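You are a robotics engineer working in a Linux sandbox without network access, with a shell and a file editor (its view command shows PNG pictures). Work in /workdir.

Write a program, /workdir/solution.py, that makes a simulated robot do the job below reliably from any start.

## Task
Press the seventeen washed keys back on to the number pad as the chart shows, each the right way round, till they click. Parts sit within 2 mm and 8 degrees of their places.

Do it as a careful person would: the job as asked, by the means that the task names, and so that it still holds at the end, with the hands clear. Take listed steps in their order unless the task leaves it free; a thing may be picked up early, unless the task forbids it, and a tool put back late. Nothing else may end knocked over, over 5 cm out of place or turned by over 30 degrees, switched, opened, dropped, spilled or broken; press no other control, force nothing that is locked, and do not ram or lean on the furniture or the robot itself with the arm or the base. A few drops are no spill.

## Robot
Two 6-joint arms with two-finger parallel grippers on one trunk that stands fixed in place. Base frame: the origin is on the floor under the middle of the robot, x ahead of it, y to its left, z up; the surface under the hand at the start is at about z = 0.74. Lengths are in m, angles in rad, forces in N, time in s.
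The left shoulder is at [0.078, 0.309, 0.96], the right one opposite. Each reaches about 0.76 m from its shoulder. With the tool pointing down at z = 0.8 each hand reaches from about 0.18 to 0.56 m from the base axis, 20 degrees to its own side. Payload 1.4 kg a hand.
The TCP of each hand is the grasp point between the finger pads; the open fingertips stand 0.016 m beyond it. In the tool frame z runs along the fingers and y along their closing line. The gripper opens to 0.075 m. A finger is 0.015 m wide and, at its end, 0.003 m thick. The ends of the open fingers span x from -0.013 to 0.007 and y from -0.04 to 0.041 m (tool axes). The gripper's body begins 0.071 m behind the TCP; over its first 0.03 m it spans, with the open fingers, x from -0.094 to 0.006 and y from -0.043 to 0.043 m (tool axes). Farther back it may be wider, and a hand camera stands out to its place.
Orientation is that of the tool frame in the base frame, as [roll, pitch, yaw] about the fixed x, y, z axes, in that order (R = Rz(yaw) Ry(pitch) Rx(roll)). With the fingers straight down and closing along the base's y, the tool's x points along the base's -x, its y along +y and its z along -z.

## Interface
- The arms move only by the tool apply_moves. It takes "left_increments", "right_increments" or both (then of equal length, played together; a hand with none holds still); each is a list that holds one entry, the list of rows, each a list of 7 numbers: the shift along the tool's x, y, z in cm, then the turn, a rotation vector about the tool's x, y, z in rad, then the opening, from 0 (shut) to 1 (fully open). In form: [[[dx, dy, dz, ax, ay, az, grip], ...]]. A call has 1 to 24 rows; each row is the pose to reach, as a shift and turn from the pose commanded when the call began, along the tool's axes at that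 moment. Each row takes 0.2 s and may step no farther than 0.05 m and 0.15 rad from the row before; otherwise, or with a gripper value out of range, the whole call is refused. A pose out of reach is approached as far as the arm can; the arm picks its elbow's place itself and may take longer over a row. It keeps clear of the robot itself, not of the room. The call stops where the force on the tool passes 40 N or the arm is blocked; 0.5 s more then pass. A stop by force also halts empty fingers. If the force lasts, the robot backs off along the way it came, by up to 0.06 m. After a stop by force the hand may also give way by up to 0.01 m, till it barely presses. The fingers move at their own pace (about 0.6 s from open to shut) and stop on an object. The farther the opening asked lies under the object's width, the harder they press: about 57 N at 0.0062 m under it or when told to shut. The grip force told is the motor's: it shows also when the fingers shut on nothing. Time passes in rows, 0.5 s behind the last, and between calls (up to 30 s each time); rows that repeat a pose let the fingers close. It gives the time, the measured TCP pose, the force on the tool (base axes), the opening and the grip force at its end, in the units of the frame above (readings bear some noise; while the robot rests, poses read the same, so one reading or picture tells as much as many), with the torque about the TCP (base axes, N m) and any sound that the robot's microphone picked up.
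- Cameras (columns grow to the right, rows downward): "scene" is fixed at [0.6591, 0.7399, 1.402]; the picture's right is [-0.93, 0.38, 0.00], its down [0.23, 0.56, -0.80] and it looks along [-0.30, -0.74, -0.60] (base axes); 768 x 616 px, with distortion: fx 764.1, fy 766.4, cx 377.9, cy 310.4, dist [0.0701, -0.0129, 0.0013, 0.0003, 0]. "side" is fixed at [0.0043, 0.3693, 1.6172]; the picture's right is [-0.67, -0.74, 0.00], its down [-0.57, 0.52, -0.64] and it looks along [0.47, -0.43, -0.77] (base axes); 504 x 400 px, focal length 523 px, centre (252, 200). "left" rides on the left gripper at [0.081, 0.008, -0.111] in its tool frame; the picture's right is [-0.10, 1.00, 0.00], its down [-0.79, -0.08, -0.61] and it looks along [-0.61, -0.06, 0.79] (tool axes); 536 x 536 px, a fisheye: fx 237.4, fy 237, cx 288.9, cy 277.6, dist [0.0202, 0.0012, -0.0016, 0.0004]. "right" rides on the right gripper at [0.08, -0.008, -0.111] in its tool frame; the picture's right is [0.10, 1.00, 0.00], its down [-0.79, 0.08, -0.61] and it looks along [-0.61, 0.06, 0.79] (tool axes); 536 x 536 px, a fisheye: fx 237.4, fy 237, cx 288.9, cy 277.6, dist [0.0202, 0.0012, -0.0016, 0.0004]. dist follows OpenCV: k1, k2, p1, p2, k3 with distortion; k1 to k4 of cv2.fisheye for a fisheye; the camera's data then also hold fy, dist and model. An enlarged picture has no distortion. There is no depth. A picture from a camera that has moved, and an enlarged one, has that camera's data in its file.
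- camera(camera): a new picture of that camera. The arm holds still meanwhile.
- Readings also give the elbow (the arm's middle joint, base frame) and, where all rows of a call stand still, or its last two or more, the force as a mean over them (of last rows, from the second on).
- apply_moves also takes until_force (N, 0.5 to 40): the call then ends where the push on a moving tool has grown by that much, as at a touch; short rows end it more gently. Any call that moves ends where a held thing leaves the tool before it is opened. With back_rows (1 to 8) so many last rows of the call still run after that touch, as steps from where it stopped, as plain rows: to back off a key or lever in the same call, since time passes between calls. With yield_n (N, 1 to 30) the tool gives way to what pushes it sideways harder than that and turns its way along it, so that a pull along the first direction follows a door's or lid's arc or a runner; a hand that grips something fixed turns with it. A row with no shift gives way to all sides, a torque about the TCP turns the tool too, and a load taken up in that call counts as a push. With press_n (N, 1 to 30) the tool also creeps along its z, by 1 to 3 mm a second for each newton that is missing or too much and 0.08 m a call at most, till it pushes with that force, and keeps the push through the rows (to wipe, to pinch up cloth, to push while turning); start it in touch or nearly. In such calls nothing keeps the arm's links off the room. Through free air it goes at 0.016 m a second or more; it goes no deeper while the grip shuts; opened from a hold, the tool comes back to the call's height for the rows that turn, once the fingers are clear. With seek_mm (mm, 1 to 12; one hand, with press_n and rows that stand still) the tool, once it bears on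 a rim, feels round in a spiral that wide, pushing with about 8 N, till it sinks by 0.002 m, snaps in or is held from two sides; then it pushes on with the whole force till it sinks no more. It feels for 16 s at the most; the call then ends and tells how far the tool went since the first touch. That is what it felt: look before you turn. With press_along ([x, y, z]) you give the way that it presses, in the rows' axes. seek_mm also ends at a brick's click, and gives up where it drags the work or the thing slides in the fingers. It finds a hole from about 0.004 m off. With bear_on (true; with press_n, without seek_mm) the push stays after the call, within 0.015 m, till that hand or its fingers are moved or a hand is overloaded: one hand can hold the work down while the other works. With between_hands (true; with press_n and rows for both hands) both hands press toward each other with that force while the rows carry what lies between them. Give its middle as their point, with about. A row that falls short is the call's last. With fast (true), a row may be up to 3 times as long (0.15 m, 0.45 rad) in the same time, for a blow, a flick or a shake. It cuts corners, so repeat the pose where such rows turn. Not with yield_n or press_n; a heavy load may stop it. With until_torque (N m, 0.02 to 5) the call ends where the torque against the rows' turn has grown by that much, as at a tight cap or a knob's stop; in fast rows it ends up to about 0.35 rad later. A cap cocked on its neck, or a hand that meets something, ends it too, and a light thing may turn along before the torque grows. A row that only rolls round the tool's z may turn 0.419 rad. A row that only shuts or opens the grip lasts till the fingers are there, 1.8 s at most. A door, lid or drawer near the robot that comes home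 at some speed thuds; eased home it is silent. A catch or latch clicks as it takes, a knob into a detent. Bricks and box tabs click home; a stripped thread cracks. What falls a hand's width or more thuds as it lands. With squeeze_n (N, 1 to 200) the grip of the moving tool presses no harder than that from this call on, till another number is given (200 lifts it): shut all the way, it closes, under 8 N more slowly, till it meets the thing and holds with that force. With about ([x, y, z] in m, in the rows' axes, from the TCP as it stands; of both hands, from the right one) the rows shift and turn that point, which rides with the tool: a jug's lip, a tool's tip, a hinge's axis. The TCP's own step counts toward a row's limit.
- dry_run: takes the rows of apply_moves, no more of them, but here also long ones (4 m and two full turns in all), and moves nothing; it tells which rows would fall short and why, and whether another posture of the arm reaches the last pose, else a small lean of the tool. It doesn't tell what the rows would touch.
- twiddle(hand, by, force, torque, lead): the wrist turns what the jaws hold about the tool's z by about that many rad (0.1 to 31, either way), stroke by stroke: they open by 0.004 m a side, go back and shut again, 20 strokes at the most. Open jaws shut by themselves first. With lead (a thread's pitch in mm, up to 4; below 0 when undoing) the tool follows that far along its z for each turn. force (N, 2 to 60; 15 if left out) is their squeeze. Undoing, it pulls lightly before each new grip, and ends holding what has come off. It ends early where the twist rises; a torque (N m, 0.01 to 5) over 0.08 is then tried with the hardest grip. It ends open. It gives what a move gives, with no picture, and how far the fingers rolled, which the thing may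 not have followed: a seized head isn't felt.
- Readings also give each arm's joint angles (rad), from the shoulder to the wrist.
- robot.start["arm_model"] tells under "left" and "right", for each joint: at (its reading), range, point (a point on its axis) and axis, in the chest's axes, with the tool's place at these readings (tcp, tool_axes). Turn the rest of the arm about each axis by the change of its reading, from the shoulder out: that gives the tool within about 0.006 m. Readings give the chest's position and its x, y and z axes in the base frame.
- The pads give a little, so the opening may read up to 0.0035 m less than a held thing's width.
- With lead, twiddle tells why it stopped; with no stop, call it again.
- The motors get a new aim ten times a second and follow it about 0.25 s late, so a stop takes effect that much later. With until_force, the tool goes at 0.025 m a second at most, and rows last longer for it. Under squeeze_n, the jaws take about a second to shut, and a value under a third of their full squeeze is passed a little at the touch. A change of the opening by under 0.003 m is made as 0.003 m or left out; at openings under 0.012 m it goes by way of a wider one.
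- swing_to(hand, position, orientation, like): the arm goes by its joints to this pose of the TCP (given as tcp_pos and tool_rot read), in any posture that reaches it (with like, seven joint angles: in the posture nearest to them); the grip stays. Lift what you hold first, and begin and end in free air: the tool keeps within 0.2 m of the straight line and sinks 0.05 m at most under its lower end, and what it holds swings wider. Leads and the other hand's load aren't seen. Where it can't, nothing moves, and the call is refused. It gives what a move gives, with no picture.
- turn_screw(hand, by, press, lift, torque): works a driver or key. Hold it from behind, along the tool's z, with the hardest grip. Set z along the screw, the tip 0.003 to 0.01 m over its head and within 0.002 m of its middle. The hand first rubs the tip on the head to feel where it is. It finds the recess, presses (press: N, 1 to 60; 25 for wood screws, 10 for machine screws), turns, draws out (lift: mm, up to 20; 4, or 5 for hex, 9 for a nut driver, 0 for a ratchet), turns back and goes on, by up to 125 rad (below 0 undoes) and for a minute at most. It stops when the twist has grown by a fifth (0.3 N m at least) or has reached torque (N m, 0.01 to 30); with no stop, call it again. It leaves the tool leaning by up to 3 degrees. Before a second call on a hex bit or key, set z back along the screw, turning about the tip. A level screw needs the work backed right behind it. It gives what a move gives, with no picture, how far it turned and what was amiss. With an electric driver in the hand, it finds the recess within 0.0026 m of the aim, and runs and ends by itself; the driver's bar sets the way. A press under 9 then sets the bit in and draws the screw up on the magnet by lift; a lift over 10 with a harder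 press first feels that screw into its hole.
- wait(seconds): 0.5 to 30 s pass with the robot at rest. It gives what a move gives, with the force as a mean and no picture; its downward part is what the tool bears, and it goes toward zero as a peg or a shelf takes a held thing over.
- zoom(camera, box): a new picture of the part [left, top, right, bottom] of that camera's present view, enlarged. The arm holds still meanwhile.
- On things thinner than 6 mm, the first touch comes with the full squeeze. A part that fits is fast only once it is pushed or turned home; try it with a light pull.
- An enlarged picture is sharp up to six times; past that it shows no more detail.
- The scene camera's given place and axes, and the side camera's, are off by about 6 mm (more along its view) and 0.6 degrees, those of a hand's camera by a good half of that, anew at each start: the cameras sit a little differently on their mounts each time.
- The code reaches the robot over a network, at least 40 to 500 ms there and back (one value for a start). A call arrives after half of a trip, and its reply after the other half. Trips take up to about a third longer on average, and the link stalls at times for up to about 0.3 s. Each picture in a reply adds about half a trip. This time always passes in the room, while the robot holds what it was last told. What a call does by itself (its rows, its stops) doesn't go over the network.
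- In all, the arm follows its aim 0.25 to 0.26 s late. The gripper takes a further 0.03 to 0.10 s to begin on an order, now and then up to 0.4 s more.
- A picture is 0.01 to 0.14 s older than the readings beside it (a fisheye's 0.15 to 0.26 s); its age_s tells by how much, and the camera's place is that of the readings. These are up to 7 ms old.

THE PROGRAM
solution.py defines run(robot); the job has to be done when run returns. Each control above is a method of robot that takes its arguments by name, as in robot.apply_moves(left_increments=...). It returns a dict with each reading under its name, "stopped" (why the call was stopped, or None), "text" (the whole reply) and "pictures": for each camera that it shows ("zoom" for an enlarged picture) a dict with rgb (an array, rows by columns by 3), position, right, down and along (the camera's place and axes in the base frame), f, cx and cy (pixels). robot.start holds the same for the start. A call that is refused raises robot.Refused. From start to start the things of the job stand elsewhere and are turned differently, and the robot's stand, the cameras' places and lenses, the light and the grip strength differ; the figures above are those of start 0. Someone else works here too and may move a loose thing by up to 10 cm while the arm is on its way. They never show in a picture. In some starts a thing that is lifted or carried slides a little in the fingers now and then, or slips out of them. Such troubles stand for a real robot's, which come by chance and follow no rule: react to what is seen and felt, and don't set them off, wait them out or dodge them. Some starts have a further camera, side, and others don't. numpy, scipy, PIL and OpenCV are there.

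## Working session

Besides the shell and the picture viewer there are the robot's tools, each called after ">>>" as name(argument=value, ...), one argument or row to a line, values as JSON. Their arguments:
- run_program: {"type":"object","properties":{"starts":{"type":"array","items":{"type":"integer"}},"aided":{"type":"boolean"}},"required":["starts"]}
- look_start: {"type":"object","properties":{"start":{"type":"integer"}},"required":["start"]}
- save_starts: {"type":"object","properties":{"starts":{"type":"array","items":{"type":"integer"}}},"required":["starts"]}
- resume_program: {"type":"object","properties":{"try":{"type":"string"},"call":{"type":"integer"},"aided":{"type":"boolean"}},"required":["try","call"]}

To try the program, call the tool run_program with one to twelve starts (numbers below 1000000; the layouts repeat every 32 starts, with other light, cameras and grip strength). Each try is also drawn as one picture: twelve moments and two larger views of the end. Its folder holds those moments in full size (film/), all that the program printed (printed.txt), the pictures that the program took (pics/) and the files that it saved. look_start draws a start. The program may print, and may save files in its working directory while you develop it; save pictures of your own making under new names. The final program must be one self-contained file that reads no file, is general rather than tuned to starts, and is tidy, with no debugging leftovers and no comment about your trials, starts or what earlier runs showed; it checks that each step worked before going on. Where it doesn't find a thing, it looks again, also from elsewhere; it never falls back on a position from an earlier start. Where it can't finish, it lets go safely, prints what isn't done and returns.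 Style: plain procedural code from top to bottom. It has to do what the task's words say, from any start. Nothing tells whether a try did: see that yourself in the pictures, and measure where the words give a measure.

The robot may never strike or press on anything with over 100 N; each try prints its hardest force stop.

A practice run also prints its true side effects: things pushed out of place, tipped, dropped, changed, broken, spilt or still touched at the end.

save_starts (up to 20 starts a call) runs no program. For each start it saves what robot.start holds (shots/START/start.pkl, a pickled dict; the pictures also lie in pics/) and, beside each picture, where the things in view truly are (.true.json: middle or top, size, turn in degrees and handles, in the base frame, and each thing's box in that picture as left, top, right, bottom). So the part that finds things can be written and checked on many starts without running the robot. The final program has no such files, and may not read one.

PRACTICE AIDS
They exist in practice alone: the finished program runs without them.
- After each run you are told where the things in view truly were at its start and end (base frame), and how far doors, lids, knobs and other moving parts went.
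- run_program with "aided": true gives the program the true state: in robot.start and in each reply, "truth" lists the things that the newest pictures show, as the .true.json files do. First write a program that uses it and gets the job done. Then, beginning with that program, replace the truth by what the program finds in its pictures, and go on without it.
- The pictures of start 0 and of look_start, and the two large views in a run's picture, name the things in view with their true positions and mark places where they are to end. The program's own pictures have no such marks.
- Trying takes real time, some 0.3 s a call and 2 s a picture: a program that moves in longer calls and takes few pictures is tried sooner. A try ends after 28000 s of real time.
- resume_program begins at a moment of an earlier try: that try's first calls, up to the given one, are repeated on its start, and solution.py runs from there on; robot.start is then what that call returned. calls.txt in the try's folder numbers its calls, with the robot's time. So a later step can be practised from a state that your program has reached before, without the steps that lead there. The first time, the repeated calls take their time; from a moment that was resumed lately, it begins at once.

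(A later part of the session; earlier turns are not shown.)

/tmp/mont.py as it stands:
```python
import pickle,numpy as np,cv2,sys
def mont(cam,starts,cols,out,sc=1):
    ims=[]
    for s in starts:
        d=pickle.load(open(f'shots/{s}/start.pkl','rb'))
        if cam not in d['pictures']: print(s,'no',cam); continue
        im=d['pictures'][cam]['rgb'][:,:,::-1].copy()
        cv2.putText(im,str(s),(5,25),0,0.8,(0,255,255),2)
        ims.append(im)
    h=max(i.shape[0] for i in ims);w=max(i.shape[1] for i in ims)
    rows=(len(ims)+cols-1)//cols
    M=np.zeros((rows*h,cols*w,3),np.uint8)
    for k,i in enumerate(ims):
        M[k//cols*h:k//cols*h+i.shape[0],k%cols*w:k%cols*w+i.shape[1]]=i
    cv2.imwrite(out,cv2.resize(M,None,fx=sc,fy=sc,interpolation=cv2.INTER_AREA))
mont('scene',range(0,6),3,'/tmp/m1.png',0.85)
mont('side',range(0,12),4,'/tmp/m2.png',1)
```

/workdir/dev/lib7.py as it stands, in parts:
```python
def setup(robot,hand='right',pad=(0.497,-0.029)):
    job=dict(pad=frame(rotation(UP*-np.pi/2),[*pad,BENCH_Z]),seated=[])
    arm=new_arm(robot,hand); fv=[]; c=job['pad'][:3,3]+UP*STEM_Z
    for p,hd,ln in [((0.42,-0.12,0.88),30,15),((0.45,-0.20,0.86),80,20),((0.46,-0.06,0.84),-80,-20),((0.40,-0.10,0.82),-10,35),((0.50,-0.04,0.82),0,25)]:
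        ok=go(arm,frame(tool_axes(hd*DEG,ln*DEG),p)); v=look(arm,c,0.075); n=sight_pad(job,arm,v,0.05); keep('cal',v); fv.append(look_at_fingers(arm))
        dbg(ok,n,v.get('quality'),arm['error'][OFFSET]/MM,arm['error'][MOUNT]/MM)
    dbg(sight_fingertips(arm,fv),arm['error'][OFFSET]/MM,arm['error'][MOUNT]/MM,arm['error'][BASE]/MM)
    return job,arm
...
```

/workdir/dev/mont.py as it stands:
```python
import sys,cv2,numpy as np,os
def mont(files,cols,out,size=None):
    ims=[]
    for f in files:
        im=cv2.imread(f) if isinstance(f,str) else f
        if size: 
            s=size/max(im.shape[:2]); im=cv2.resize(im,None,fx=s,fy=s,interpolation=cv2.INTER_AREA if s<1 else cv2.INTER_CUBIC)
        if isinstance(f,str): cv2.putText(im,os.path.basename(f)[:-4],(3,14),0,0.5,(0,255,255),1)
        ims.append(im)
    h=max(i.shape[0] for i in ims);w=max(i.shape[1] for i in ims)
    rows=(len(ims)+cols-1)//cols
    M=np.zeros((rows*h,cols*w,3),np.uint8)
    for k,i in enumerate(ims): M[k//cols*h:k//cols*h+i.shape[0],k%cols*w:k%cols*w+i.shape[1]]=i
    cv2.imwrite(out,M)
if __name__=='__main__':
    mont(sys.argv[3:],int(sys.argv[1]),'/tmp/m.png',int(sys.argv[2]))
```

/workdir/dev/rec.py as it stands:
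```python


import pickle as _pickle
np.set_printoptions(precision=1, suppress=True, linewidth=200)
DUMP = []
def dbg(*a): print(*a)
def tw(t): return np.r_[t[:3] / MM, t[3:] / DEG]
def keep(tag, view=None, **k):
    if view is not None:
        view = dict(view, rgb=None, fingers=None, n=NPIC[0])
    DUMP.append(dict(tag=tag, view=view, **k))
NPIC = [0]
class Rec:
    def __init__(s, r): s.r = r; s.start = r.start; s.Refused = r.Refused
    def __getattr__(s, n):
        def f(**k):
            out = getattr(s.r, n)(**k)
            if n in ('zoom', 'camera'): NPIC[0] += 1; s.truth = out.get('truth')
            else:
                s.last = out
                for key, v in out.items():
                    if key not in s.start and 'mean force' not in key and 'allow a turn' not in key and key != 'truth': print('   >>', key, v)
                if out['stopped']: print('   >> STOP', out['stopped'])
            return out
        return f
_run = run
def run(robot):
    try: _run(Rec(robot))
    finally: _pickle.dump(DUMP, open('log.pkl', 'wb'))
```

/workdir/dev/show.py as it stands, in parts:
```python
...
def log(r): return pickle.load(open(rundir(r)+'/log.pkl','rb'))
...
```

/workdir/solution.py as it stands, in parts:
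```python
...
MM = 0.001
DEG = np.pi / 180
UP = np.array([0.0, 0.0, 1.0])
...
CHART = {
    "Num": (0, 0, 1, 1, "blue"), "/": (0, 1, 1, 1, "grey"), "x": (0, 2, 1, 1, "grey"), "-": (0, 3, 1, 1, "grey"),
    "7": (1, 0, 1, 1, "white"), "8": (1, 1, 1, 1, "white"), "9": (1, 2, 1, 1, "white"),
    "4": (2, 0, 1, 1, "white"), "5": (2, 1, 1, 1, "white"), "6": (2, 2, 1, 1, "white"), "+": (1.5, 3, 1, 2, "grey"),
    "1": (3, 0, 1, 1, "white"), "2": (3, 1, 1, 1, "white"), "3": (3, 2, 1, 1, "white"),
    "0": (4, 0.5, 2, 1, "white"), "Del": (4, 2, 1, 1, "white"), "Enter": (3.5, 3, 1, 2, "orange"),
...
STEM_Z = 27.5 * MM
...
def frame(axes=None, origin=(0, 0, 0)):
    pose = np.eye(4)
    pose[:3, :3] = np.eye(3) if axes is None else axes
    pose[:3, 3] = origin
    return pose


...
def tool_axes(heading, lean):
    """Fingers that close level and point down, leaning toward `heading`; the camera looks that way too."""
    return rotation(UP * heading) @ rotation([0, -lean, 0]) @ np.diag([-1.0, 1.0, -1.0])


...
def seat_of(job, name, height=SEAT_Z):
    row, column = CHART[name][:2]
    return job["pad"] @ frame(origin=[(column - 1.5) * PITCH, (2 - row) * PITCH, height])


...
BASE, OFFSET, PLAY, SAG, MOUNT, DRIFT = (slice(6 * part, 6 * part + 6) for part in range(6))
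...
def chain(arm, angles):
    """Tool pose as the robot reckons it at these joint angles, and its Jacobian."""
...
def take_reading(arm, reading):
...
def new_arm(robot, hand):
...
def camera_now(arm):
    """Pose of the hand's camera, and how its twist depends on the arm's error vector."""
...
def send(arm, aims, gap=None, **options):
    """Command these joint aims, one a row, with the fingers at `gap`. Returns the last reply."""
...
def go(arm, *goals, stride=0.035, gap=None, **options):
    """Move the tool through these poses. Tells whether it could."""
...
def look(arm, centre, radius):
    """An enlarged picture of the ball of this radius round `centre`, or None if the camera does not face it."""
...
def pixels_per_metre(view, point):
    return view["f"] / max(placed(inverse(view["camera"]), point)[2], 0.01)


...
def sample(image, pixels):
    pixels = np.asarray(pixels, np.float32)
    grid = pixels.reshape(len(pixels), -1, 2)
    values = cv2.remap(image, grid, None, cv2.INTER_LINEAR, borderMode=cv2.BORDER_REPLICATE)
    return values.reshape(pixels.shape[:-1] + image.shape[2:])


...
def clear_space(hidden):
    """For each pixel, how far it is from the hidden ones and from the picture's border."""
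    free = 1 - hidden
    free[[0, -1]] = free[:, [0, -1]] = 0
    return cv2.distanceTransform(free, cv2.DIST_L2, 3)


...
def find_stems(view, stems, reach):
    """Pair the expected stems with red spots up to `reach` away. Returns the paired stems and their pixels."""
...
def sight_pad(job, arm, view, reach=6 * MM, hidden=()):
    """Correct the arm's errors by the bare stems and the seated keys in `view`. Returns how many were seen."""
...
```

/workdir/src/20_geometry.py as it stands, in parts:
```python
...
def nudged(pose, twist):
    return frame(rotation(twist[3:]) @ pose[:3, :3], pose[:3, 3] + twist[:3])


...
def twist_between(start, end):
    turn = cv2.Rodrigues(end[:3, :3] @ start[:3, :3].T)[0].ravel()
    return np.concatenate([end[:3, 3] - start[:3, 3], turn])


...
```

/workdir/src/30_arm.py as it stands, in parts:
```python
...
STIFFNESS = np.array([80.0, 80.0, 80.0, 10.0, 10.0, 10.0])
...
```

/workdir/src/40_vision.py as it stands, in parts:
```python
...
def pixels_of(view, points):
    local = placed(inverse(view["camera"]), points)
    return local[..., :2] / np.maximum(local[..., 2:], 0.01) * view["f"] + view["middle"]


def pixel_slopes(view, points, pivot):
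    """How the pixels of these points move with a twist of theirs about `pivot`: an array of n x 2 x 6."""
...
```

View /tmp/m.png

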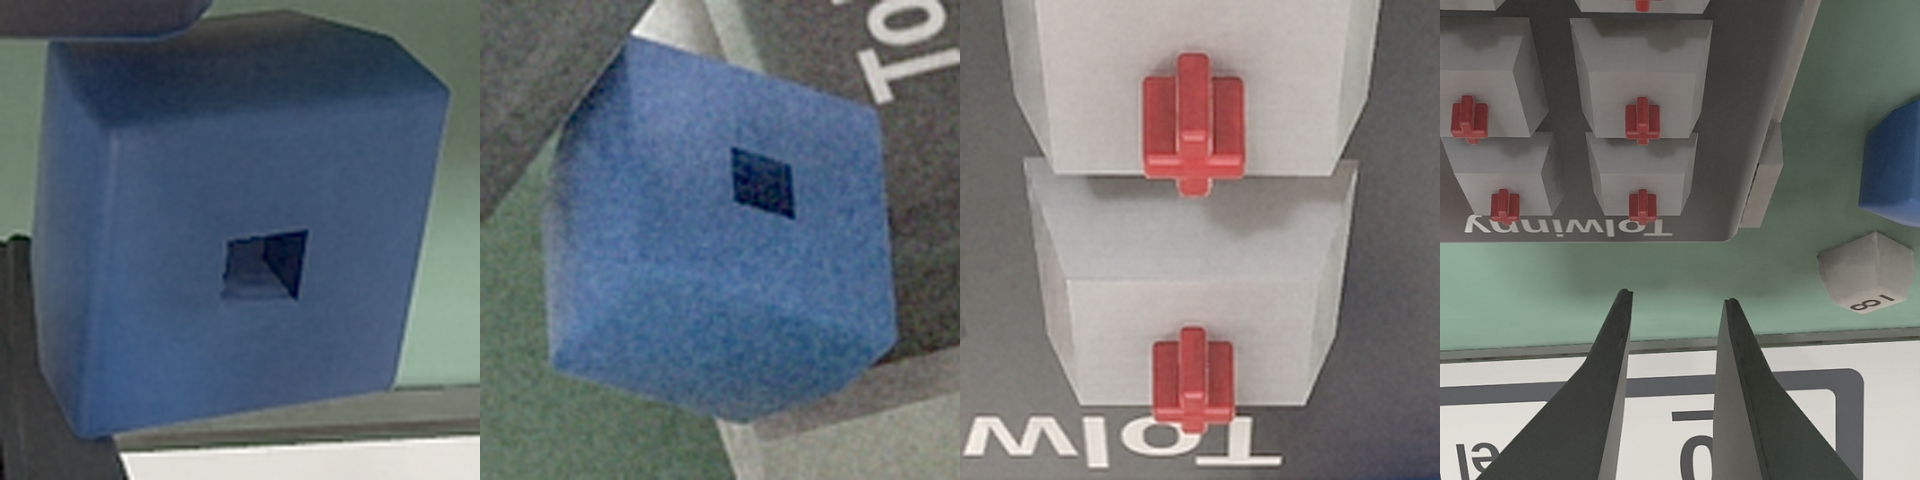

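```bash
cd /workdir
cat > dev/e8.py <<'E'
def campose(job,arm):
    c=job['pad'][:3,3]+UP*STEM_Z; v=look(arm,c,0.05); stems=np.array([seat_of(job,n,STEM_Z)[:3,3] for n in CHART])
    P,px=find_stems(v,stems,0.008); sp=clear_space(v['fingers']); ok=sample(sp,px)>4.5*MM*pixels_per_metre(v,c)
    return dict(v,rgb=None,fingers=None),P[ok],px[ok]
def run(robot):
    job,arm=setup(robot)
    go(arm,frame(tool_axes(0,25*DEG),(0.53,0.0,0.81)),gap=0.015); v=look(arm,job['pad'][:3,3]+UP*STEM_Z,0.06); sight_pad(job,arm,v)
    for j,amp in ((0,24),(3,45),(4,40),(1,48),(2,36)):
        base=arm['aim'].copy()
        for s in np.r_[np.arange(0,8),np.arange(8,-8,-1),np.arange(-8,1,1)]/8:
            a=base.copy(); a[j]-=s*amp*MM; r=send(arm,[a,a,a]); v,P,px=campose(job,arm)
            DUMP.append(dict(tag='h',view=None,j=j,aim=a,q=arm['motors'],v=v,P=P,px=px,J=camera_now(arm)[1][:,OFFSET],Jt=chain(arm,arm['motors'])[1],F=r.get('right_mean force'),T=r['right_wrist_torque']))
        go(arm,frame(tool_axes(0,25*DEG),(0.53,0.0,0.81)))
E
cat src/*.py dev/lib7.py dev/e8.py dev/rec.py > solution.py
```

```text
(no output)
```

>>> run_program(
  starts=[0],
  aided=true,
)

```text
start 0: the program ran to its end; ended at 281 s after 353 calls; force stops 0; side effects: none; picture: runs/014_start0/film.png
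truly, at the start (base frame, m): blue key middle [0.481, -0.258, 0.747], turned -112.0 degrees; grey key middle [0.385, 0.198, 0.747], turned -81.0 degrees; grey key middle [0.489, 0.206, 0.747], turned -91.0 degrees; grey key middle [0.545, 0.21, 0.747], turned -62.0 degrees; white key middle [0.314, -0.128, 0.747], turned -107.0 degrees; white key middle [0.602, 0.057, 0.747], turned -128.0 degrees; white key middle [0.609, -0.242, 0.747], turned -104.0 degrees; grey key middle [0.382, 0.242, 0.747], turned -94.0 degrees; white key middle [0.662, -0.21, 0.747], turned -150.0 degrees; white key middle [0.549, 0.263, 0.747], turned -65.0 degrees; white key middle [0.46, 0.084, 0.747], turned -74.0 degrees; white key middle [0.479, -0.393, 0.747], turned -82.0 degrees; white key middle [0.456, -0.176, 0.747], turned -98.0 degrees; white key middle [0.386, -0.05, 0.747], turned -38.0 degrees; orange key middle [0.386, -0.236, 0.747], turned -95.0 degrees; white key middle [0.377, -0.285, 0.747], turned -14.0 degrees
truly, at the end (base frame, m): blue key middle [0.481, -0.258, 0.747], turned -112.0 degrees; grey key middle [0.385, 0.198, 0.747], turned -81.0 degrees; grey key middle [0.489, 0.206, 0.747], turned -91.0 degrees; grey key middle [0.545, 0.21, 0.747], turned -62.0 degrees; white key middle [0.314, -0.128, 0.747], turned -107.0 degrees; white key middle [0.602, 0.057, 0.747], turned -128.0 degrees; white key middle [0.609, -0.242, 0.747], turned -104.0 degrees; grey key middle [0.382, 0.242, 0.747], turned -94.0 degrees; white key middle [0.662, -0.21, 0.747], turned -150.0 degrees; white key middle [0.549, 0.263, 0.747], turned -65.0 degrees; white key middle [0.46, 0.084, 0.747], turned -74.0 degrees; white key middle [0.479, -0.393, 0.747], turned -82.0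 degrees; white key middle [0.456, -0.176, 0.747], turned -98.0 degrees; white key middle [0.386, -0.05, 0.747], turned -38.0 degrees; orange key middle [0.386, -0.236, 0.747], turned -95.0 degrees; white key middle [0.377, -0.285, 0.747], turned -14.0 degrees
True 17 0.2 [  0.   -4.4  -2.1 -42.6 -35.5  39. ] [ 0.5  0.   0.2 -0.5 -0.8  0.4]
True 17 0.15 [  0.   -9.1   1.1 -46.  -41.2  22.1] [-2.2 -0.6  1.1  1.4  2.6  0.6]
True 17 0.18 [  0.  -10.4   2.5 -45.1 -40.2  18.7] [-1.9 -0.8  1.1  0.3  1.8  0.6]
True 15 0.19 [  0.   -7.7  11.7 -56.6 -44.7  36.3] [-2.3 -0.4  2.6  0.6  4.2  0.7]
True 17 0.22 [  0.  -11.5  13.4 -57.  -45.2  33.3] [-2.3 -0.6  2.4 -0.1  4.6  0.7]
True [  0.  -10.4   6.2 -55.1 -42.3  36.4] [-2.8 -0.3  4.8 -0.3  2.8 -0.2] [-13.   -4.1   0.9   0.3  -2.  -12. ]
```

```bash
cd /workdir && cat > dev/an8.py <<'E'
import sys; sys.path.insert(0,'dev')
from show import *
L=[e for e in log(sys.argv[1]) if e['tag']=='h']
def pnp(e):
    v=dict(e['v'])
    for i in range(5):
        S=-pixel_slopes(v,e['P'],v['camera'][:3,3]).reshape(-1,6); m=(e['px']-pixels_of(v,e['P'])).ravel()
        v['camera']=nudged(v['camera'],np.linalg.lstsq(S,m,rcond=None)[0])
    return v['camera']
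for j in (0,3,4,1,2):
    E=[e for e in L if e['j']==j]; c0=pnp(E[0]); print('joint',j+1,'q',E[0]['q']*1000,'aim-q',(E[0]['aim']-E[0]['q'])*1000)
    A=[];Q=[];T=[];R=[];O=[];TQ=[]
    for e in E:
        v=dict(e['v'],camera=c0); d=0; dq=e['q']-E[0]['q']; oth=dq.copy(); oth[j]=0
        for i in range(4):
            x=oth.copy(); x[j]=d; v['camera']=nudged(c0,(E[0]['J']+e['J'])/2@x)
            S=-pixel_slopes(v,e['P'],v['camera'][:3,3]).reshape(-1,6)@e['J'][:,j]; m=(e['px']-pixels_of(v,e['P'])).ravel(); d+=S@m/(S@S)
        A.append(e['aim'][j]-E[0]['q'][j]);Q.append(dq[j]);T.append(d);R.append(m.std());O.append(np.abs(oth).max()); TQ.append(-(e['Jt'].T@np.r_[e['F'],e['T']])[j]/STIFFNESS[j])
    for n,a in (('aim ',A),('read',Q),('true',T),('a-r ',np.array(A)-Q),('tau/k',TQ),('oth ',O)): print(n[:4],' '.join('%5.1f'%(x*1000) for x in a))
    print('res',np.max(R))
E
python dev/an8.py 14
```

```text
joint 1 q [ 605.3 1197.1  614.2  979.3 1852.   513.3] aim-q [-0.7  4.5 21.2  3.5 -0.7 -1.2]
aim   -0.7  -3.7  -6.7  -9.7 -12.7 -15.7 -18.7 -21.7 -24.7 -21.7 -18.7 -15.7 -12.7  -9.7  -6.7  -3.7  -0.7   2.3   5.3   8.3  11.3  14.3  17.3  20.3  23.3  20.3  17.3  14.3  11.3   8.3   5.3   2.3  -0.7
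read   0.0  -1.4  -3.4  -4.4  -4.7  -8.2  -8.5 -12.0 -14.1 -14.3 -14.2 -13.5 -12.3 -10.4  -9.5  -8.6  -8.2  -8.0  -4.4  -1.9   1.3   3.8   8.1  10.9  13.3  13.2  13.0  12.9  10.3   8.9   7.9   7.7   7.1
true  -0.0   0.0  -0.0  -0.4  -0.7  -4.2  -4.4  -7.3  -9.2 -10.0 -10.4 -10.6 -10.7 -10.7 -10.5 -10.2 -10.1  -9.7  -6.5  -3.9  -0.8   1.4   6.3   8.8  11.0  11.3  11.4  11.8  11.5  11.5  11.2  11.2  10.7
a-r   -0.7  -2.3  -3.3  -5.3  -8.0  -7.5 -10.2  -9.7 -10.6  -7.4  -4.5  -2.2  -0.4   0.7   2.8   4.9   7.5  10.3   9.7  10.2  10.0  10.5   9.2   9.4  10.0   7.1   4.3   1.4   1.0  -0.6  -2.6  -5.4  -7.8
tau/  -1.9   2.5  -3.9  -3.8  -6.5  -6.6  -4.3  -4.0  -6.7  -6.7  -1.0  -0.9  -0.6   0.9   3.6   0.9   3.5   3.3   4.5   2.0   4.3   5.5   6.4   4.5   6.3   2.1   0.9   2.4   0.0  -0.5  -2.3  -1.3  -0.5
oth    0.0  10.1   7.2   1.8  12.9  22.6   6.1  12.7  28.1  36.5  20.5  17.3  17.3  13.3  12.5  13.3  10.2  10.1  14.4  15.9  15.7  13.2  22.8  13.0  17.1  17.6  20.9  13.1  22.8  13.2  13.8  19.8  13.3
res 1.4767460117185702
joint 4 q [ 606.  1210.8  608.6  996.6 1851.6  508.4] aim-q [-1.9 -1.3 13.5 -3.5 -2.   2.5]
aim   -3.5  -9.1 -14.8 -20.4 -26.0 -31.6 -37.3 -42.9 -48.5 -42.9 -37.3 -31.6 -26.0 -20.4 -14.8  -9.1  -3.5   2.1   7.7  13.4  19.0  24.6  30.2  35.9  41.5  35.9  30.2  24.6  19.0  13.4   7.7   2.1  -3.5
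read   0.0  -7.4  -8.7 -11.3  -2.2 -14.1 -13.0 -27.3 -26.9 -36.5 -36.3 -32.9 -20.9 -28.0 -36.8 -29.7 -12.9 -22.9 -10.6 -18.4 -11.1  -2.2   1.5   0.2  13.8  29.5  26.3  20.4  23.9  18.8  24.2  17.2  24.1
true  -0.0  -9.5 -10.1 -13.1  -1.7 -16.5 -14.9 -29.5 -28.1 -39.3 -39.6 -35.0 -21.6 -29.8 -40.7 -32.5 -14.0 -27.1 -12.6 -23.0 -15.3  -5.2  -2.2  -4.8   9.0  28.5  25.0  17.6  21.9  15.6  23.1  14.3  23.4
a-r   -3.5  -1.7  -6.1  -9.1 -23.9 -17.5 -24.3 -15.6 -21.6  -6.4  -0.9   1.2  -5.1   7.6  22.0  20.6   9.4  25.0  18.4  31.7  30.1  26.8  28.8  35.6  27.7   6.4   3.9   4.2  -4.9  -5.4 -16.5 -15.1 -27.6
tau/ -148.1 -61.2 -60.8 -23.5 -116.2   2.3 -51.4 -15.3 -25.3  32.5  31.1 -27.5 -133.0 -70.2  49.2 -41.6 -76.3  -5.4 -66.1  26.3  -0.3 -19.5 -16.2  21.7  -2.8 -107.0 -59.2 -21.2 -58.4  -0.1 -73.6  20.7 -63.1
oth    0.0  13.8  14.7  19.1   2.0  20.8  16.6  25.1  17.9  30.4  27.1  20.2   1.7  12.7  28.5  16.4   3.9  22.8  12.3  28.3  21.2  18.1  19.4  25.4  18.8   2.2   6.8  17.9  10.7  20.6   9.2  21.5   7.4
res 3.360425527368916
joint 5 q [ 603.5 1216.   609.2 1009.4 1850.3  512.1] aim-q [  0.1  -6.3  12.8 -16.6  -0.6  -1.1]
aim   -0.6  -5.6 -10.6 -15.6 -20.6 -25.6 -30.6 -35.6 -40.6 -35.6 -30.6 -25.6 -20.6 -15.6 -10.6  -5.6  -0.6   4.4   9.4  14.4  19.4  24.4  29.4  34.4  39.4  34.4  29.4  24.4  19.4  14.4   9.4   4.4  -0.6
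read   0.0  -0.0  -2.0  -2.9  -3.0  -7.0  -7.4 -13.1 -23.3 -23.9 -22.8 -21.4 -20.1 -20.3 -19.4 -19.0 -19.0 -18.8 -10.7 -10.7  -4.0   3.2   8.8   8.6  15.7  16.8  16.0  15.7  15.4  15.6  15.7  13.8  13.8
true  -0.0   1.6   0.4  -0.3   1.5  -3.7   0.0  -8.1 -19.2 -23.2 -21.5 -18.4 -15.3 -18.8 -19.9 -17.9 -19.1 -19.2 -11.1 -13.4  -5.0   3.7  11.2   7.8  15.4  19.0  18.7  15.4  17.0  15.6  15.8  14.9  18.1
a-r   -0.6  -5.6  -8.6 -12.7 -17.6 -18.6 -23.2 -22.5 -17.3 -11.7  -7.8  -4.2  -0.5   4.7   8.9  13.4  18.4  23.2  20.1  25.1  23.4  21.2  20.7  25.8  23.7  17.6  13.4   8.7   4.0  -1.2  -6.2  -9.4 -14.3
tau/  -7.0  -3.9   4.5  -4.4  -7.2  -9.2 -11.8  -8.4  -9.3  -2.1  -1.5  -2.6   1.4  -0.9   4.4  10.8  -2.4   6.9   6.5  15.2   9.6  -1.2   7.5  12.9   8.6   3.2   2.7  -1.2  -1.1  -1.3   4.1  -1.1 -10.2
oth    0.0   3.6  26.0  16.2  11.2  10.5  17.4  10.6  25.5  25.5  25.5   0.9  17.5  18.8   3.5  17.3  18.6  16.0  11.6  10.3   6.6   5.2   4.4   4.0  13.5   4.9  18.7  13.5   4.7   4.7   5.2   3.1   7.6
res 1.6190772006671454
joint 2 q [ 603.8 1216.7  607.  1004.5 1853.6  511.6] aim-q [ -0.1  -7.   16.3 -13.   -3.9  -0.7]
aim   -7.0 -13.0 -19.0 -25.0 -31.0 -37.0 -43.0 -49.0 -55.0 -49.0 -43.0 -37.0 -31.0 -25.0 -19.0 -13.0  -7.0  -1.0   5.0  11.0  17.0  23.0  29.0  35.0  41.0  35.0  29.0  23.0  17.0  11.0   5.0  -1.0  -7.0
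read   0.0  -6.2 -10.4 -10.5  -8.5 -10.6  -5.4 -15.4  -7.6 -19.1 -15.5 -13.4 -14.1  -9.2  -5.9 -17.9 -19.0 -17.5 -15.7 -14.2  -2.2 -13.0   1.3  -6.5   2.3   9.9   3.8  17.6  10.0  10.7   5.3  15.1  -0.3
true  -0.0  -7.3 -11.2 -11.3  -9.3 -11.0  -4.6 -16.2  -6.8 -20.5 -16.7 -14.6 -15.0  -9.7  -6.0 -20.4 -21.2 -20.2 -18.7 -16.9  -2.8 -15.7  -0.6  -9.9  -0.8   8.2   1.4  17.7   9.4   9.8   4.2  15.6  -2.3
a-r   -7.0  -6.8  -8.6 -14.5 -22.4 -26.4 -37.6 -33.5 -47.3 -29.9 -27.4 -23.6 -16.9 -15.8 -13.1   4.9  12.0  16.5  20.8  25.3  19.2  36.0  27.7  41.6  38.7  25.2  25.3   5.4   7.0   0.4  -0.3 -16.1  -6.7
tau/  -6.8  -1.1   6.9  -4.0  -4.9  -4.2 -13.1   2.2 -12.0   5.7  -0.2   2.1  -0.9  -6.3   2.3   8.2  10.3   7.8   8.6   3.1  -4.7   4.6   1.5   7.2   6.2  -1.7   4.1 -13.4  -2.6  -3.3   1.4  -9.9   8.1
oth    0.0  12.6  24.6  24.4  19.8  22.7  11.1  30.0  13.5  35.5  28.0  23.4  24.5  14.0   7.1  31.6  34.2  31.9  29.7  27.8   3.7  26.6  12.8  30.1  25.1  10.7  23.2   4.8  10.9   8.9  19.4   2.2  30.1
res 2.5359227838069414
joint 3 q [ 603.4 1203.9  645.6  985.4 1850.1  511.1] aim-q [  0.3   4.8 -21.1   5.   -1.2  -0.2]
aim  -21.1 -25.6 -30.1 -34.6 -39.1 -43.6 -48.1 -52.6 -57.1 -52.6 -48.1 -43.6 -39.1 -34.6 -30.1 -25.6 -21.1 -16.6 -12.1  -7.6  -3.1   1.4   5.9  10.4  14.9  10.4   5.9   1.4  -3.1  -7.6 -12.1 -16.6 -21.1
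read   0.0 -22.6 -11.8 -36.7 -10.8 -28.5 -24.5 -39.7 -45.7 -26.0 -36.7 -17.5 -33.0 -20.5  -3.7 -26.2  -5.0 -12.2   2.1   3.2 -11.1   1.9   8.0  21.5   8.4  11.6   1.7  11.6  -6.8 -17.3  -4.6 -10.4 -25.9
true   0.0 -19.9 -10.3 -32.7  -8.2 -24.3 -20.3 -34.2 -40.4 -22.7 -32.7 -15.7 -29.6 -18.5  -3.7 -24.1  -4.9 -11.4   1.2   2.7 -10.5   1.2   8.0  19.8   7.9  11.3   2.6  11.6  -5.1 -14.3  -2.9  -9.0 -22.6
a-r  -21.1  -3.0 -18.3   2.1 -28.2 -15.1 -23.5 -12.9 -11.4 -26.5 -11.4 -26.0  -6.1 -14.1 -26.4   0.6 -16.1  -4.3 -14.1 -10.8   8.1  -0.4  -2.1 -11.1   6.5  -1.2   4.2 -10.2   3.8   9.7  -7.5  -6.2   4.8
tau/  18.0   1.0   4.8 -13.9   5.3 -15.3  -9.9 -20.2 -14.2  -4.8 -10.7   1.3 -11.1   1.9  18.1  -5.7  13.2   7.7  22.4  17.5  -0.4  13.8  19.6  17.9  -1.0   6.3  -3.0   2.4 -13.0 -15.6  -9.3 -16.0 -13.4
oth    0.0  11.5   5.8  18.6   7.2  15.4  12.8  19.7  20.9  10.7  15.9   6.3  13.9   7.6   2.6  10.8   1.7   3.6   4.9   3.0   5.1   1.7   2.8   8.6   1.0   2.8   3.3   2.8   7.4  12.5   6.1   6.3  13.7
res 2.2496869426151367
```

```bash
cd /workdir && cat > /tmp/a.py <<'E'
import sys; sys.argv=['','14']; src=open('dev/an8.py').read(); exec(src[:src.index('for j in (0,3')])
E=[e for e in L if e['j']==0]; c0=pnp(E[0])
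for e in E[:22]:
    print((e['q']-E[0]['q'])*1000,'read cam',tw(e['J']@(e['q']-E[0]['q'])),'true cam',tw(twist_between(c0,pnp(e))),e['F'])
E
python /tmp/a.py; sed -n 22,30p runs/014_start0/calls.txt | cut -c1-400
```

```text
[0. 0. 0. 0. 0. 0.] read cam [0. 0. 0. 0. 0. 0.] true cam [0. 0. 0. 0. 0. 0.] [2.42, 1.84, 0.77]
[ -1.4   5.4 -10.1   5.1  -0.1  -0.2] read cam [ 0.8 -0.3 -0.1 -0.   0.  -0.1] true cam [ 0.  -0.1 -0.   0.   0.1  0. ] [0.63, -0.01, 0.84]
[-3.4  4.1 -7.2  4.4 -0.6 -1. ] read cam [ 1.1 -1.3 -0.2 -0.   0.1 -0.1] true cam [-0.1 -0.2 -0.2 -0.   0.1  0. ] [1.27, 1.44, 0.97]
[-4.4  1.8 -0.2  1.7 -0.9 -1.2] read cam [ 1.  -2.  -0.6 -0.1  0.2 -0.2] true cam [-0.3 -0.5 -0.6 -0.   0.2  0. ] [2.78, 2.49, 1.06]
[-4.7 -2.9 12.9 -3.5 -0.4 -0. ] read cam [ 0.2 -2.5 -1.5 -0.2  0.3 -0.3] true cam [-0.8 -1.  -1.3 -0.2  0.4 -0. ] [3.53, 3.27, 0.85]
[-8.2 -5.1 22.6 -5.8 -0.9 -0.2] read cam [ 0.3 -4.5 -2.6 -0.3  0.6 -0.4] true cam [-0.7 -2.8 -2.4 -0.4  0.6 -0.2] [3.4, 3.33, 0.97]
[-8.5  3.5  6.1  2.9 -0.  -0.1] read cam [ 1.  -4.2 -2.7 -0.4  0.6 -0.5] true cam [-0.7 -3.1 -2.5 -0.3  0.6 -0.2] [-0.82, 0.2, 0.24]
[-12.   -0.2  12.7  -0.4  -0.1   0. ] read cam [ 1.8 -5.7 -2.6 -0.4  0.6 -0.7] true cam [ 0.1 -4.2 -2.7 -0.4  0.6 -0.4] [1.32, 1.47, 0.61]
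[-14.1  -6.6  28.1  -7.3   0.6  -0.3] read cam [ 1.6 -7.1 -3.2 -0.5  0.7 -0.8] true cam [ 0.4 -5.2 -3.2 -0.5  0.7 -0.5] [1.58, 2.1, 0.79]
[-14.3  -8.3  36.5  -9.6   0.4   0.1] read cam [ 0.8 -7.7 -4.2 -0.6  0.9 -0.8] true cam [-0.2 -6.2 -4.1 -0.5  0.9 -0.6] [4.49, 3.84, 0.85]
[-14.2  -0.3  20.5  -0.6  -0.3  -0.7] read cam [ 1.3 -7.3 -4.1 -0.6  0.9 -0.8] true cam [-0.2 -6.3 -4.1 -0.6  1.  -0.6] [0.28, 0.33, 0.47]
[-13.5   1.3  17.3   1.4  -0.3  -0.3] read cam [ 1.1 -7.  -4.1 -0.6  1.  -0.8] true cam [-0.1 -6.2 -4.1 -0.6  1.  -0.6] [-1.11, -0.51, -0.35]
[-12.3   1.5  17.3   1.3  -0.3  -0.2] read cam [ 0.8 -6.5 -4.2 -0.6  1.  -0.7] true cam [-0.1 -6.2 -4.1 -0.6  1.  -0.6] [-2.45, -1.44, -0.2]
[-10.4   3.6  13.3   3.2  -0.3  -0.2] read cam [ 0.4 -5.7 -4.3 -0.6  1.  -0.6] true cam [-0.1 -6.1 -4.1 -0.6  1.  -0.6] [-2.11, -1.52, -0.42]
[-9.5  4.  12.5  3.1 -0.3 -0.7] read cam [ 0.2 -5.3 -4.2 -0.6  0.9 -0.5] true cam [-0.2 -6.2 -4.2 -0.6  1.  -0.6] [-1.3, -1.31, 0.0]
[-8.6  3.3 13.3  3.2 -0.  -0.4] read cam [-0.1 -5.  -4.1 -0.6  0.9 -0.5] true cam [-0.2 -6.  -4.2 -0.6  0.9 -0.6] [-2.42, -1.53, -0.09]
[-8.2  5.  10.2  4.3 -0.1 -0.2] read cam [-0.  -4.8 -4.2 -0.6  0.9 -0.5] true cam [-0.3 -6.  -4.2 -0.6  0.9 -0.6] [-2.49, -2.07, -0.11]
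[-8.   4.9 10.1  4.3 -0.1 -0.1] read cam [-0.1 -4.6 -4.1 -0.6  0.9 -0.5] true cam [-0.4 -5.9 -4.2 -0.6  1.  -0.6] [-1.8, -1.78, -0.02]
[-4.4  2.8 14.4  2.  -1.  -0.8] read cam [-1.4 -3.4 -4.1 -0.6  0.9 -0.2] true cam [-1.3 -4.7 -4.1 -0.6  1.  -0.3] [-2.32, -2.19, -0.01]
[-1.9  1.8 15.9  1.8 -0.7 -0.6] read cam [-2.2 -2.6 -4.  -0.6  0.9 -0.1] true cam [-2.1 -3.8 -4.2 -0.6  1.  -0.2] [-1.64, -1.31, -0.06]
[ 1.3  1.9 15.7  1.6 -0.8 -0.5] read cam [-3.1 -1.4 -4.  -0.6  0.9  0.1] true cam [-3.  -2.6 -4.  -0.6  1.   0. ] [-1.45, -1.66, 0.08]
[ 3.8  3.3 13.2  3.3 -1.4 -0.2] read cam [-3.9 -0.4 -4.  -0.6  1.   0.3] true cam [-3.8 -1.7 -4.2 -0.6  0.9  0.2] [-1.68, -1.94, -0.2]
22 32.3 s zoom
23 33.6 s apply_moves
24 33.8 s zoom
25 35.1 s apply_moves
26 35.3 s zoom
27 36.6 s apply_moves
28 36.7 s zoom
29 38.0 s apply_moves
30 38.2 s zoom
```

```bash
cd /workdir && cat > dev/e9.py <<'E'
def run(robot):
    arm=new_arm(robot,'right'); rng=np.random.default_rng(0)
    def rec(tag):
        q0=arm['motors']; r=robot.wait(seconds=6); take_reading(arm,r)
        DUMP.append(dict(tag=tag,view=None,aim=arm['aim'],q0=q0,q=arm['motors'],J=chain(arm,arm['motors'])[1],r={k:v for k,v in r.items() if k not in('pictures',)}))
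    go(arm,frame(tool_axes(0,25*DEG),(0.44,-0.15,0.85)),gap=0.015); base=arm['aim'].copy()
    for i in range(8): rec('wait')
    for i in range(15): send(arm,[base]); rec('zero1')
    for i in range(10): send(arm,[base]*8); rec('zero8')
    for i in range(15): send(arm,[base+(i%2)*np.array([2e-4,0,0,0,0,0])]); rec('tiny')
    for i in range(10): send(arm,[base+(i%2)*np.array([2e-4,0,0,0,0,0])],until_force=30); rec('until')
    for i in range(40): send(arm,[base+rng.uniform(-1,1,6)*np.array([6,16,10,12,12,8])*MM]); rec('rand')
    send(arm,[base])
    for i in range(10): send(arm,[base+(i%2)*np.array([2e-4,0,0,0,0,0])],yield_n=30); rec('yield')
E
cat src/*.py dev/e9.py dev/rec.py > solution.py
```

```text
(no output)
```

>>> run_program(
  starts=[0],
  aided=true,
)

```text
start 0: the program ran to its end; ended at 820 s after 210 calls; force stops 0; side effects: none; picture: runs/015_start0/film.png
truly, at the start (base frame, m): blue key middle [0.481, -0.258, 0.747], turned -112.0 degrees; grey key middle [0.385, 0.198, 0.747], turned -81.0 degrees; grey key middle [0.489, 0.206, 0.747], turned -91.0 degrees; grey key middle [0.545, 0.21, 0.747], turned -62.0 degrees; white key middle [0.314, -0.128, 0.747], turned -107.0 degrees; white key middle [0.602, 0.057, 0.747], turned -128.0 degrees; white key middle [0.609, -0.242, 0.747], turned -104.0 degrees; grey key middle [0.382, 0.242, 0.747], turned -94.0 degrees; white key middle [0.662, -0.21, 0.747], turned -150.0 degrees; white key middle [0.549, 0.263, 0.747], turned -65.0 degrees; white key middle [0.46, 0.084, 0.747], turned -74.0 degrees; white key middle [0.479, -0.393, 0.747], turned -82.0 degrees; white key middle [0.456, -0.176, 0.747], turned -98.0 degrees; white key middle [0.386, -0.05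, 0.747], turned -38.0 degrees; orange key middle [0.386, -0.236, 0.747], turned -95.0 degrees; white key middle [0.377, -0.285, 0.747], turned -14.0 degrees
truly, at the end (base frame, m): blue key middle [0.481, -0.258, 0.747], turned -112.0 degrees; grey key middle [0.385, 0.198, 0.747], turned -81.0 degrees; grey key middle [0.489, 0.206, 0.747], turned -91.0 degrees; grey key middle [0.545, 0.21, 0.747], turned -62.0 degrees; white key middle [0.314, -0.128, 0.747], turned -107.0 degrees; white key middle [0.602, 0.057, 0.747], turned -128.0 degrees; white key middle [0.609, -0.242, 0.747], turned -104.0 degrees; grey key middle [0.382, 0.242, 0.747], turned -94.0 degrees; white key middle [0.662, -0.21, 0.747], turned -150.0 degrees; white key middle [0.549, 0.263, 0.747], turned -65.0 degrees; white key middle [0.46, 0.084, 0.747], turned -74.0 degrees; white key middle [0.479, -0.393, 0.747], turned -82.0 degrees; white key middle [0.456, -0.176, 0.747], turned -98.0 degrees; white key middle [0.386, -0.05, 0.747], turned -38.0 degrees; orange key middle [0.386, -0.236, 0.747], turned -95.0 degrees; white key middle [0.377, -0.285, 0.747], turned -14.0 degrees
```

```bash
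cd /workdir && cat > /tmp/a.py <<'E'
import sys; sys.path.insert(0,'dev')
from show import *
L=log(15); print(L[0]['r']['text'][-900:])
for e in L:
    if e['tag']!='rand': print(e['tag'],(e['aim']-e['q'])*1000,e['r'].get('right_mean force') or e['r']['right_wrist_force'])
E
python /tmp/a.py
```

```text
t: 9.5
left_tcp_pos: [0.2821, 0.432, 0.9793]
left_tool_rot: [-3.135, -0.032, -3.128]
left_wrist_force: [0.2, 0.4, -0.1]
left_mean force: [-0.18, -0.02, -0.12]
left_wrist_torque: [0.03, 0.01, 0.0]
left_finger_gap: 0.075
left_gripper_force: 0.2
left_joint angles: [-0.459, 0.124, 0.0, 1.702, 1.346, 1.578, -0.443]
left_elbow: [0.107, 0.323, 1.2221]
right_tcp_pos: [0.4383, -0.15, 0.8499]
right_tool_rot: [3.132, 0.436, 3.136]
right_wrist_force: [0.7, 0.2, -0.5]
right_mean force: [0.28, -0.14, -0.45]
right_wrist_torque: [0.01, -0.01, 0.02]
right_finger_gap: 0.015
right_gripper_force: 0.0
right_joint angles: [0.403, 0.407, 0.0, 1.878, 0.45, 1.731, 0.374]
right_elbow: [0.1751, -0.2509, 1.2021]
chest position: [-0.0001, 0.0001, 0.96]
chest axes: [[1.0, 0.0, 0.0], [0.0, 1.0, 0.0], [0.0, 0.0, 1.0]]
wait [ 1.3 -6.4  1.2 -0.1  7.3 -3.3] [0.28, -0.14, -0.45]
wait [ 1.3 -6.1  1.4 -0.2  7.3 -3.2] [0.29, 0.03, -0.23]
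wait [ 0.4 -6.   2.4 -1.2  7.  -3.6] [0.23, 0.0, -0.36]
wait [-0.1 -5.8  2.6 -1.3  6.  -3.8] [0.23, 0.03, -0.45]
wait [-0.2 -5.5  2.6 -0.9  5.2 -3.8] [0.26, 0.0, -0.19]
wait [-0.2 -5.5  2.8 -1.   5.2 -3.8] [0.29, 0.05, -0.25]
wait [-0.3 -5.3  2.8 -1.   5.2 -3.8] [0.26, -0.02, -0.13]
wait [ 0.1 -5.5  3.1 -0.9  5.2 -3.6] [0.19, 0.01, -0.22]
zero1 [ 0.2 -4.6  2.7 -1.   5.2 -3.5] [0.13, 0.06, -0.25]
zero1 [ 0.2 -4.5  2.8 -1.   5.2 -3.5] [0.25, 0.02, -0.15]
zero1 [-0.  -4.1  2.8 -0.6  4.8 -3.6] [0.22, -0.03, -0.32]
zero1 [-0.  -4.   2.8 -0.7  4.8 -3.5] [0.31, 0.04, -0.26]
zero1 [ 0.  -3.9  3.  -0.7  4.8 -3.5] [0.29, -0.09, -0.14]
zero1 [ 0.  -3.9  3.  -0.7  4.8 -3.5] [0.33, 0.05, -0.15]
zero1 [-0.1 -3.9  3.  -0.7  4.8 -3.6] [0.16, -0.03, -0.16]
zero1 [-0.5 -3.8  3.1 -0.7  3.8 -3.7] [0.22, -0.09, -0.22]
zero1 [-0.5 -3.8  3.1 -0.7  3.8 -3.7] [0.18, 0.04, -0.14]
zero1 [-0.5 -3.7  3.1 -0.8  3.8 -3.7] [0.13, 0.02, -0.2]
zero1 [-0.6 -3.8  3.1 -1.   3.  -3.8] [0.23, 0.04, -0.17]
zero1 [-0.5 -2.9  2.8 -1.1  3.  -3.8] [0.16, -0.03, -0.19]
zero1 [-0.5 -2.9  2.8 -1.1  3.  -3.8] [0.13, 0.14, -0.19]
zero1 [-0.5 -2.9  2.8 -1.1  3.  -3.8] [0.14, -0.05, -0.05]
zero1 [-0.5 -2.6  2.8 -0.8  3.2 -3.7] [-0.01, 0.06, -0.14]
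zero8 [-0.4 -2.5  3.3 -2.1  3.2 -3.7] [0.14, -0.09, -0.15]
zero8 [-0.4 -2.4  3.3 -2.1  3.2 -3.7] [-0.07, 0.04, 0.0]
zero8 [-0.4 -2.4  3.3 -2.1  3.2 -3.7] [0.2, 0.01, -0.07]
zero8 [-0.4 -2.4  3.3 -2.1  3.2 -3.7] [0.16, 0.09, -0.01]
zero8 [-0.4 -2.   3.3 -2.4  3.2 -3.7] [0.08, 0.07, -0.1]
zero8 [-0.4 -2.   3.3 -2.4  3.2 -3.7] [0.06, 0.01, 0.01]
zero8 [-0.4 -2.   3.3 -2.4  3.2 -3.7] [0.12, 0.02, -0.02]
zero8 [-0.4 -2.   3.3 -2.4  3.2 -3.7] [0.2, 0.01, -0.03]
zero8 [-0.4 -1.9  3.3 -2.5  3.2 -3.7] [0.11, 0.07, -0.11]
zero8 [-0.7 -1.9  3.3 -2.5  2.1 -3.8] [0.06, -0.05, -0.15]
tiny [-0.7 -1.9  3.3 -2.5  2.1 -3.8] [0.02, 0.0, 0.1]
tiny [-0.5 -1.9  3.3 -2.5  2.1 -3.8] [0.08, -0.04, 0.05]
tiny [-0.7 -1.9  3.3 -2.5  2.1 -3.8] [0.15, 0.02, -0.03]
tiny [-0.5 -1.9  3.3 -2.5  2.1 -3.8] [0.12, 0.06, 0.03]
tiny [-0.7 -1.9  3.3 -2.5  2.1 -3.8] [0.09, 0.01, -0.02]
tiny [-0.5 -1.7  3.3 -2.6  2.1 -3.8] [0.16, 0.05, -0.11]
tiny [-0.3 -1.8  3.2 -2.5  2.1 -3.6] [0.36, 0.17, 0.19]
tiny [-0.4 -1.8  3.  -2.4  1.2 -3.3] [0.34, 0.1, 0.07]
tiny [-0.4 -1.8  2.9 -2.5  1.2 -3.2] [0.25, 0.18, 0.02]
tiny [-0.3 -1.7  2.8 -2.5  1.2 -3.3] [0.16, 0.13, 0.09]
tiny [-0.8 -1.7  2.8 -2.5  1.2 -3.4] [0.0, 0.02, 0.0]
tiny [-0.6 -1.7  2.8 -2.5  1.2 -3.4] [-0.01, -0.1, 0.06]
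tiny [-0.4 -1.6  1.7 -1.7  1.1 -3.2] [0.6, 0.31, 0.18]
tiny [-0.2 -0.8  1.  -1.8  1.2 -3.3] [0.53, 0.23, 0.01]
tiny [-0.1 -2.1  2.7 -2.3  1.1 -3. ] [-0.33, -0.11, -0.05]
until [ 0.  -2.2  2.8 -2.2  1.1 -3. ] [-0.49, -0.2, 0.02]
until [ 0.3 -2.1  3.  -2.2  1.1 -3. ] [-0.57, -0.03, 0.01]
until [ 0.1 -2.2  3.1 -2.2  1.1 -2.9] [-0.36, -0.14, -0.01]
until [ 0.4 -2.3  3.2 -2.1  1.1 -2.9] [-0.39, -0.04, -0.01]
until [ 0.  -2.3  3.2 -2.1  1.1 -3. ] [-0.2, -0.16, -0.02]
until [-0.  -2.2  3.4 -2.1  1.1 -3.1] [-0.18, -0.03, 0.08]
until [-0.2 -2.2  3.4 -2.1  1.1 -3.1] [-0.12, 0.0, 0.11]
until [-0.  -2.2  3.4 -2.1  1.1 -3.1] [-0.28, 0.02, -0.05]
until [-0.  -2.3  3.4 -2.1  1.1 -3. ] [-0.25, -0.01, 0.04]
until [ 0.2 -2.3  3.4 -2.1  1.1 -3. ] [-0.03, -0.22, 0.03]
yield [ 1.4 -2.6  4.4 -3.2  1.  -0.9] [-0.13, 0.02, 0.1]
yield [ 1.6 -2.6  4.4 -3.2  1.  -0.9] [-0.12, -0.11, -0.05]
yield [ 1.4 -2.6  4.4 -3.2  1.  -0.9] [-0.11, -0.11, -0.03]
yield [ 1.6 -2.6  4.4 -3.2  1.  -0.9] [-0.05, 0.09, 0.01]
yield [ 1.5 -2.7  4.6 -3.2  1.  -0.9] [-0.08, -0.09, -0.02]
yield [ 1.8 -2.6  4.5 -3.   1.8 -0.8] [0.01, -0.11, 0.02]
yield [ 1.8 -2.6  4.5 -3.   1.6 -1.6] [0.08, 0.02, 0.05]
yield [ 2.  -2.6  4.5 -3.   1.6 -1.6] [-0.1, 0.0, -0.02]
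yield [ 2.  -2.5  4.5 -3.   1.6 -1.6] [-0.02, -0.08, 0.03]
yield [ 2.2 -2.5  4.5 -3.   1.6 -1.6] [0.0, -0.1, -0.06]
```

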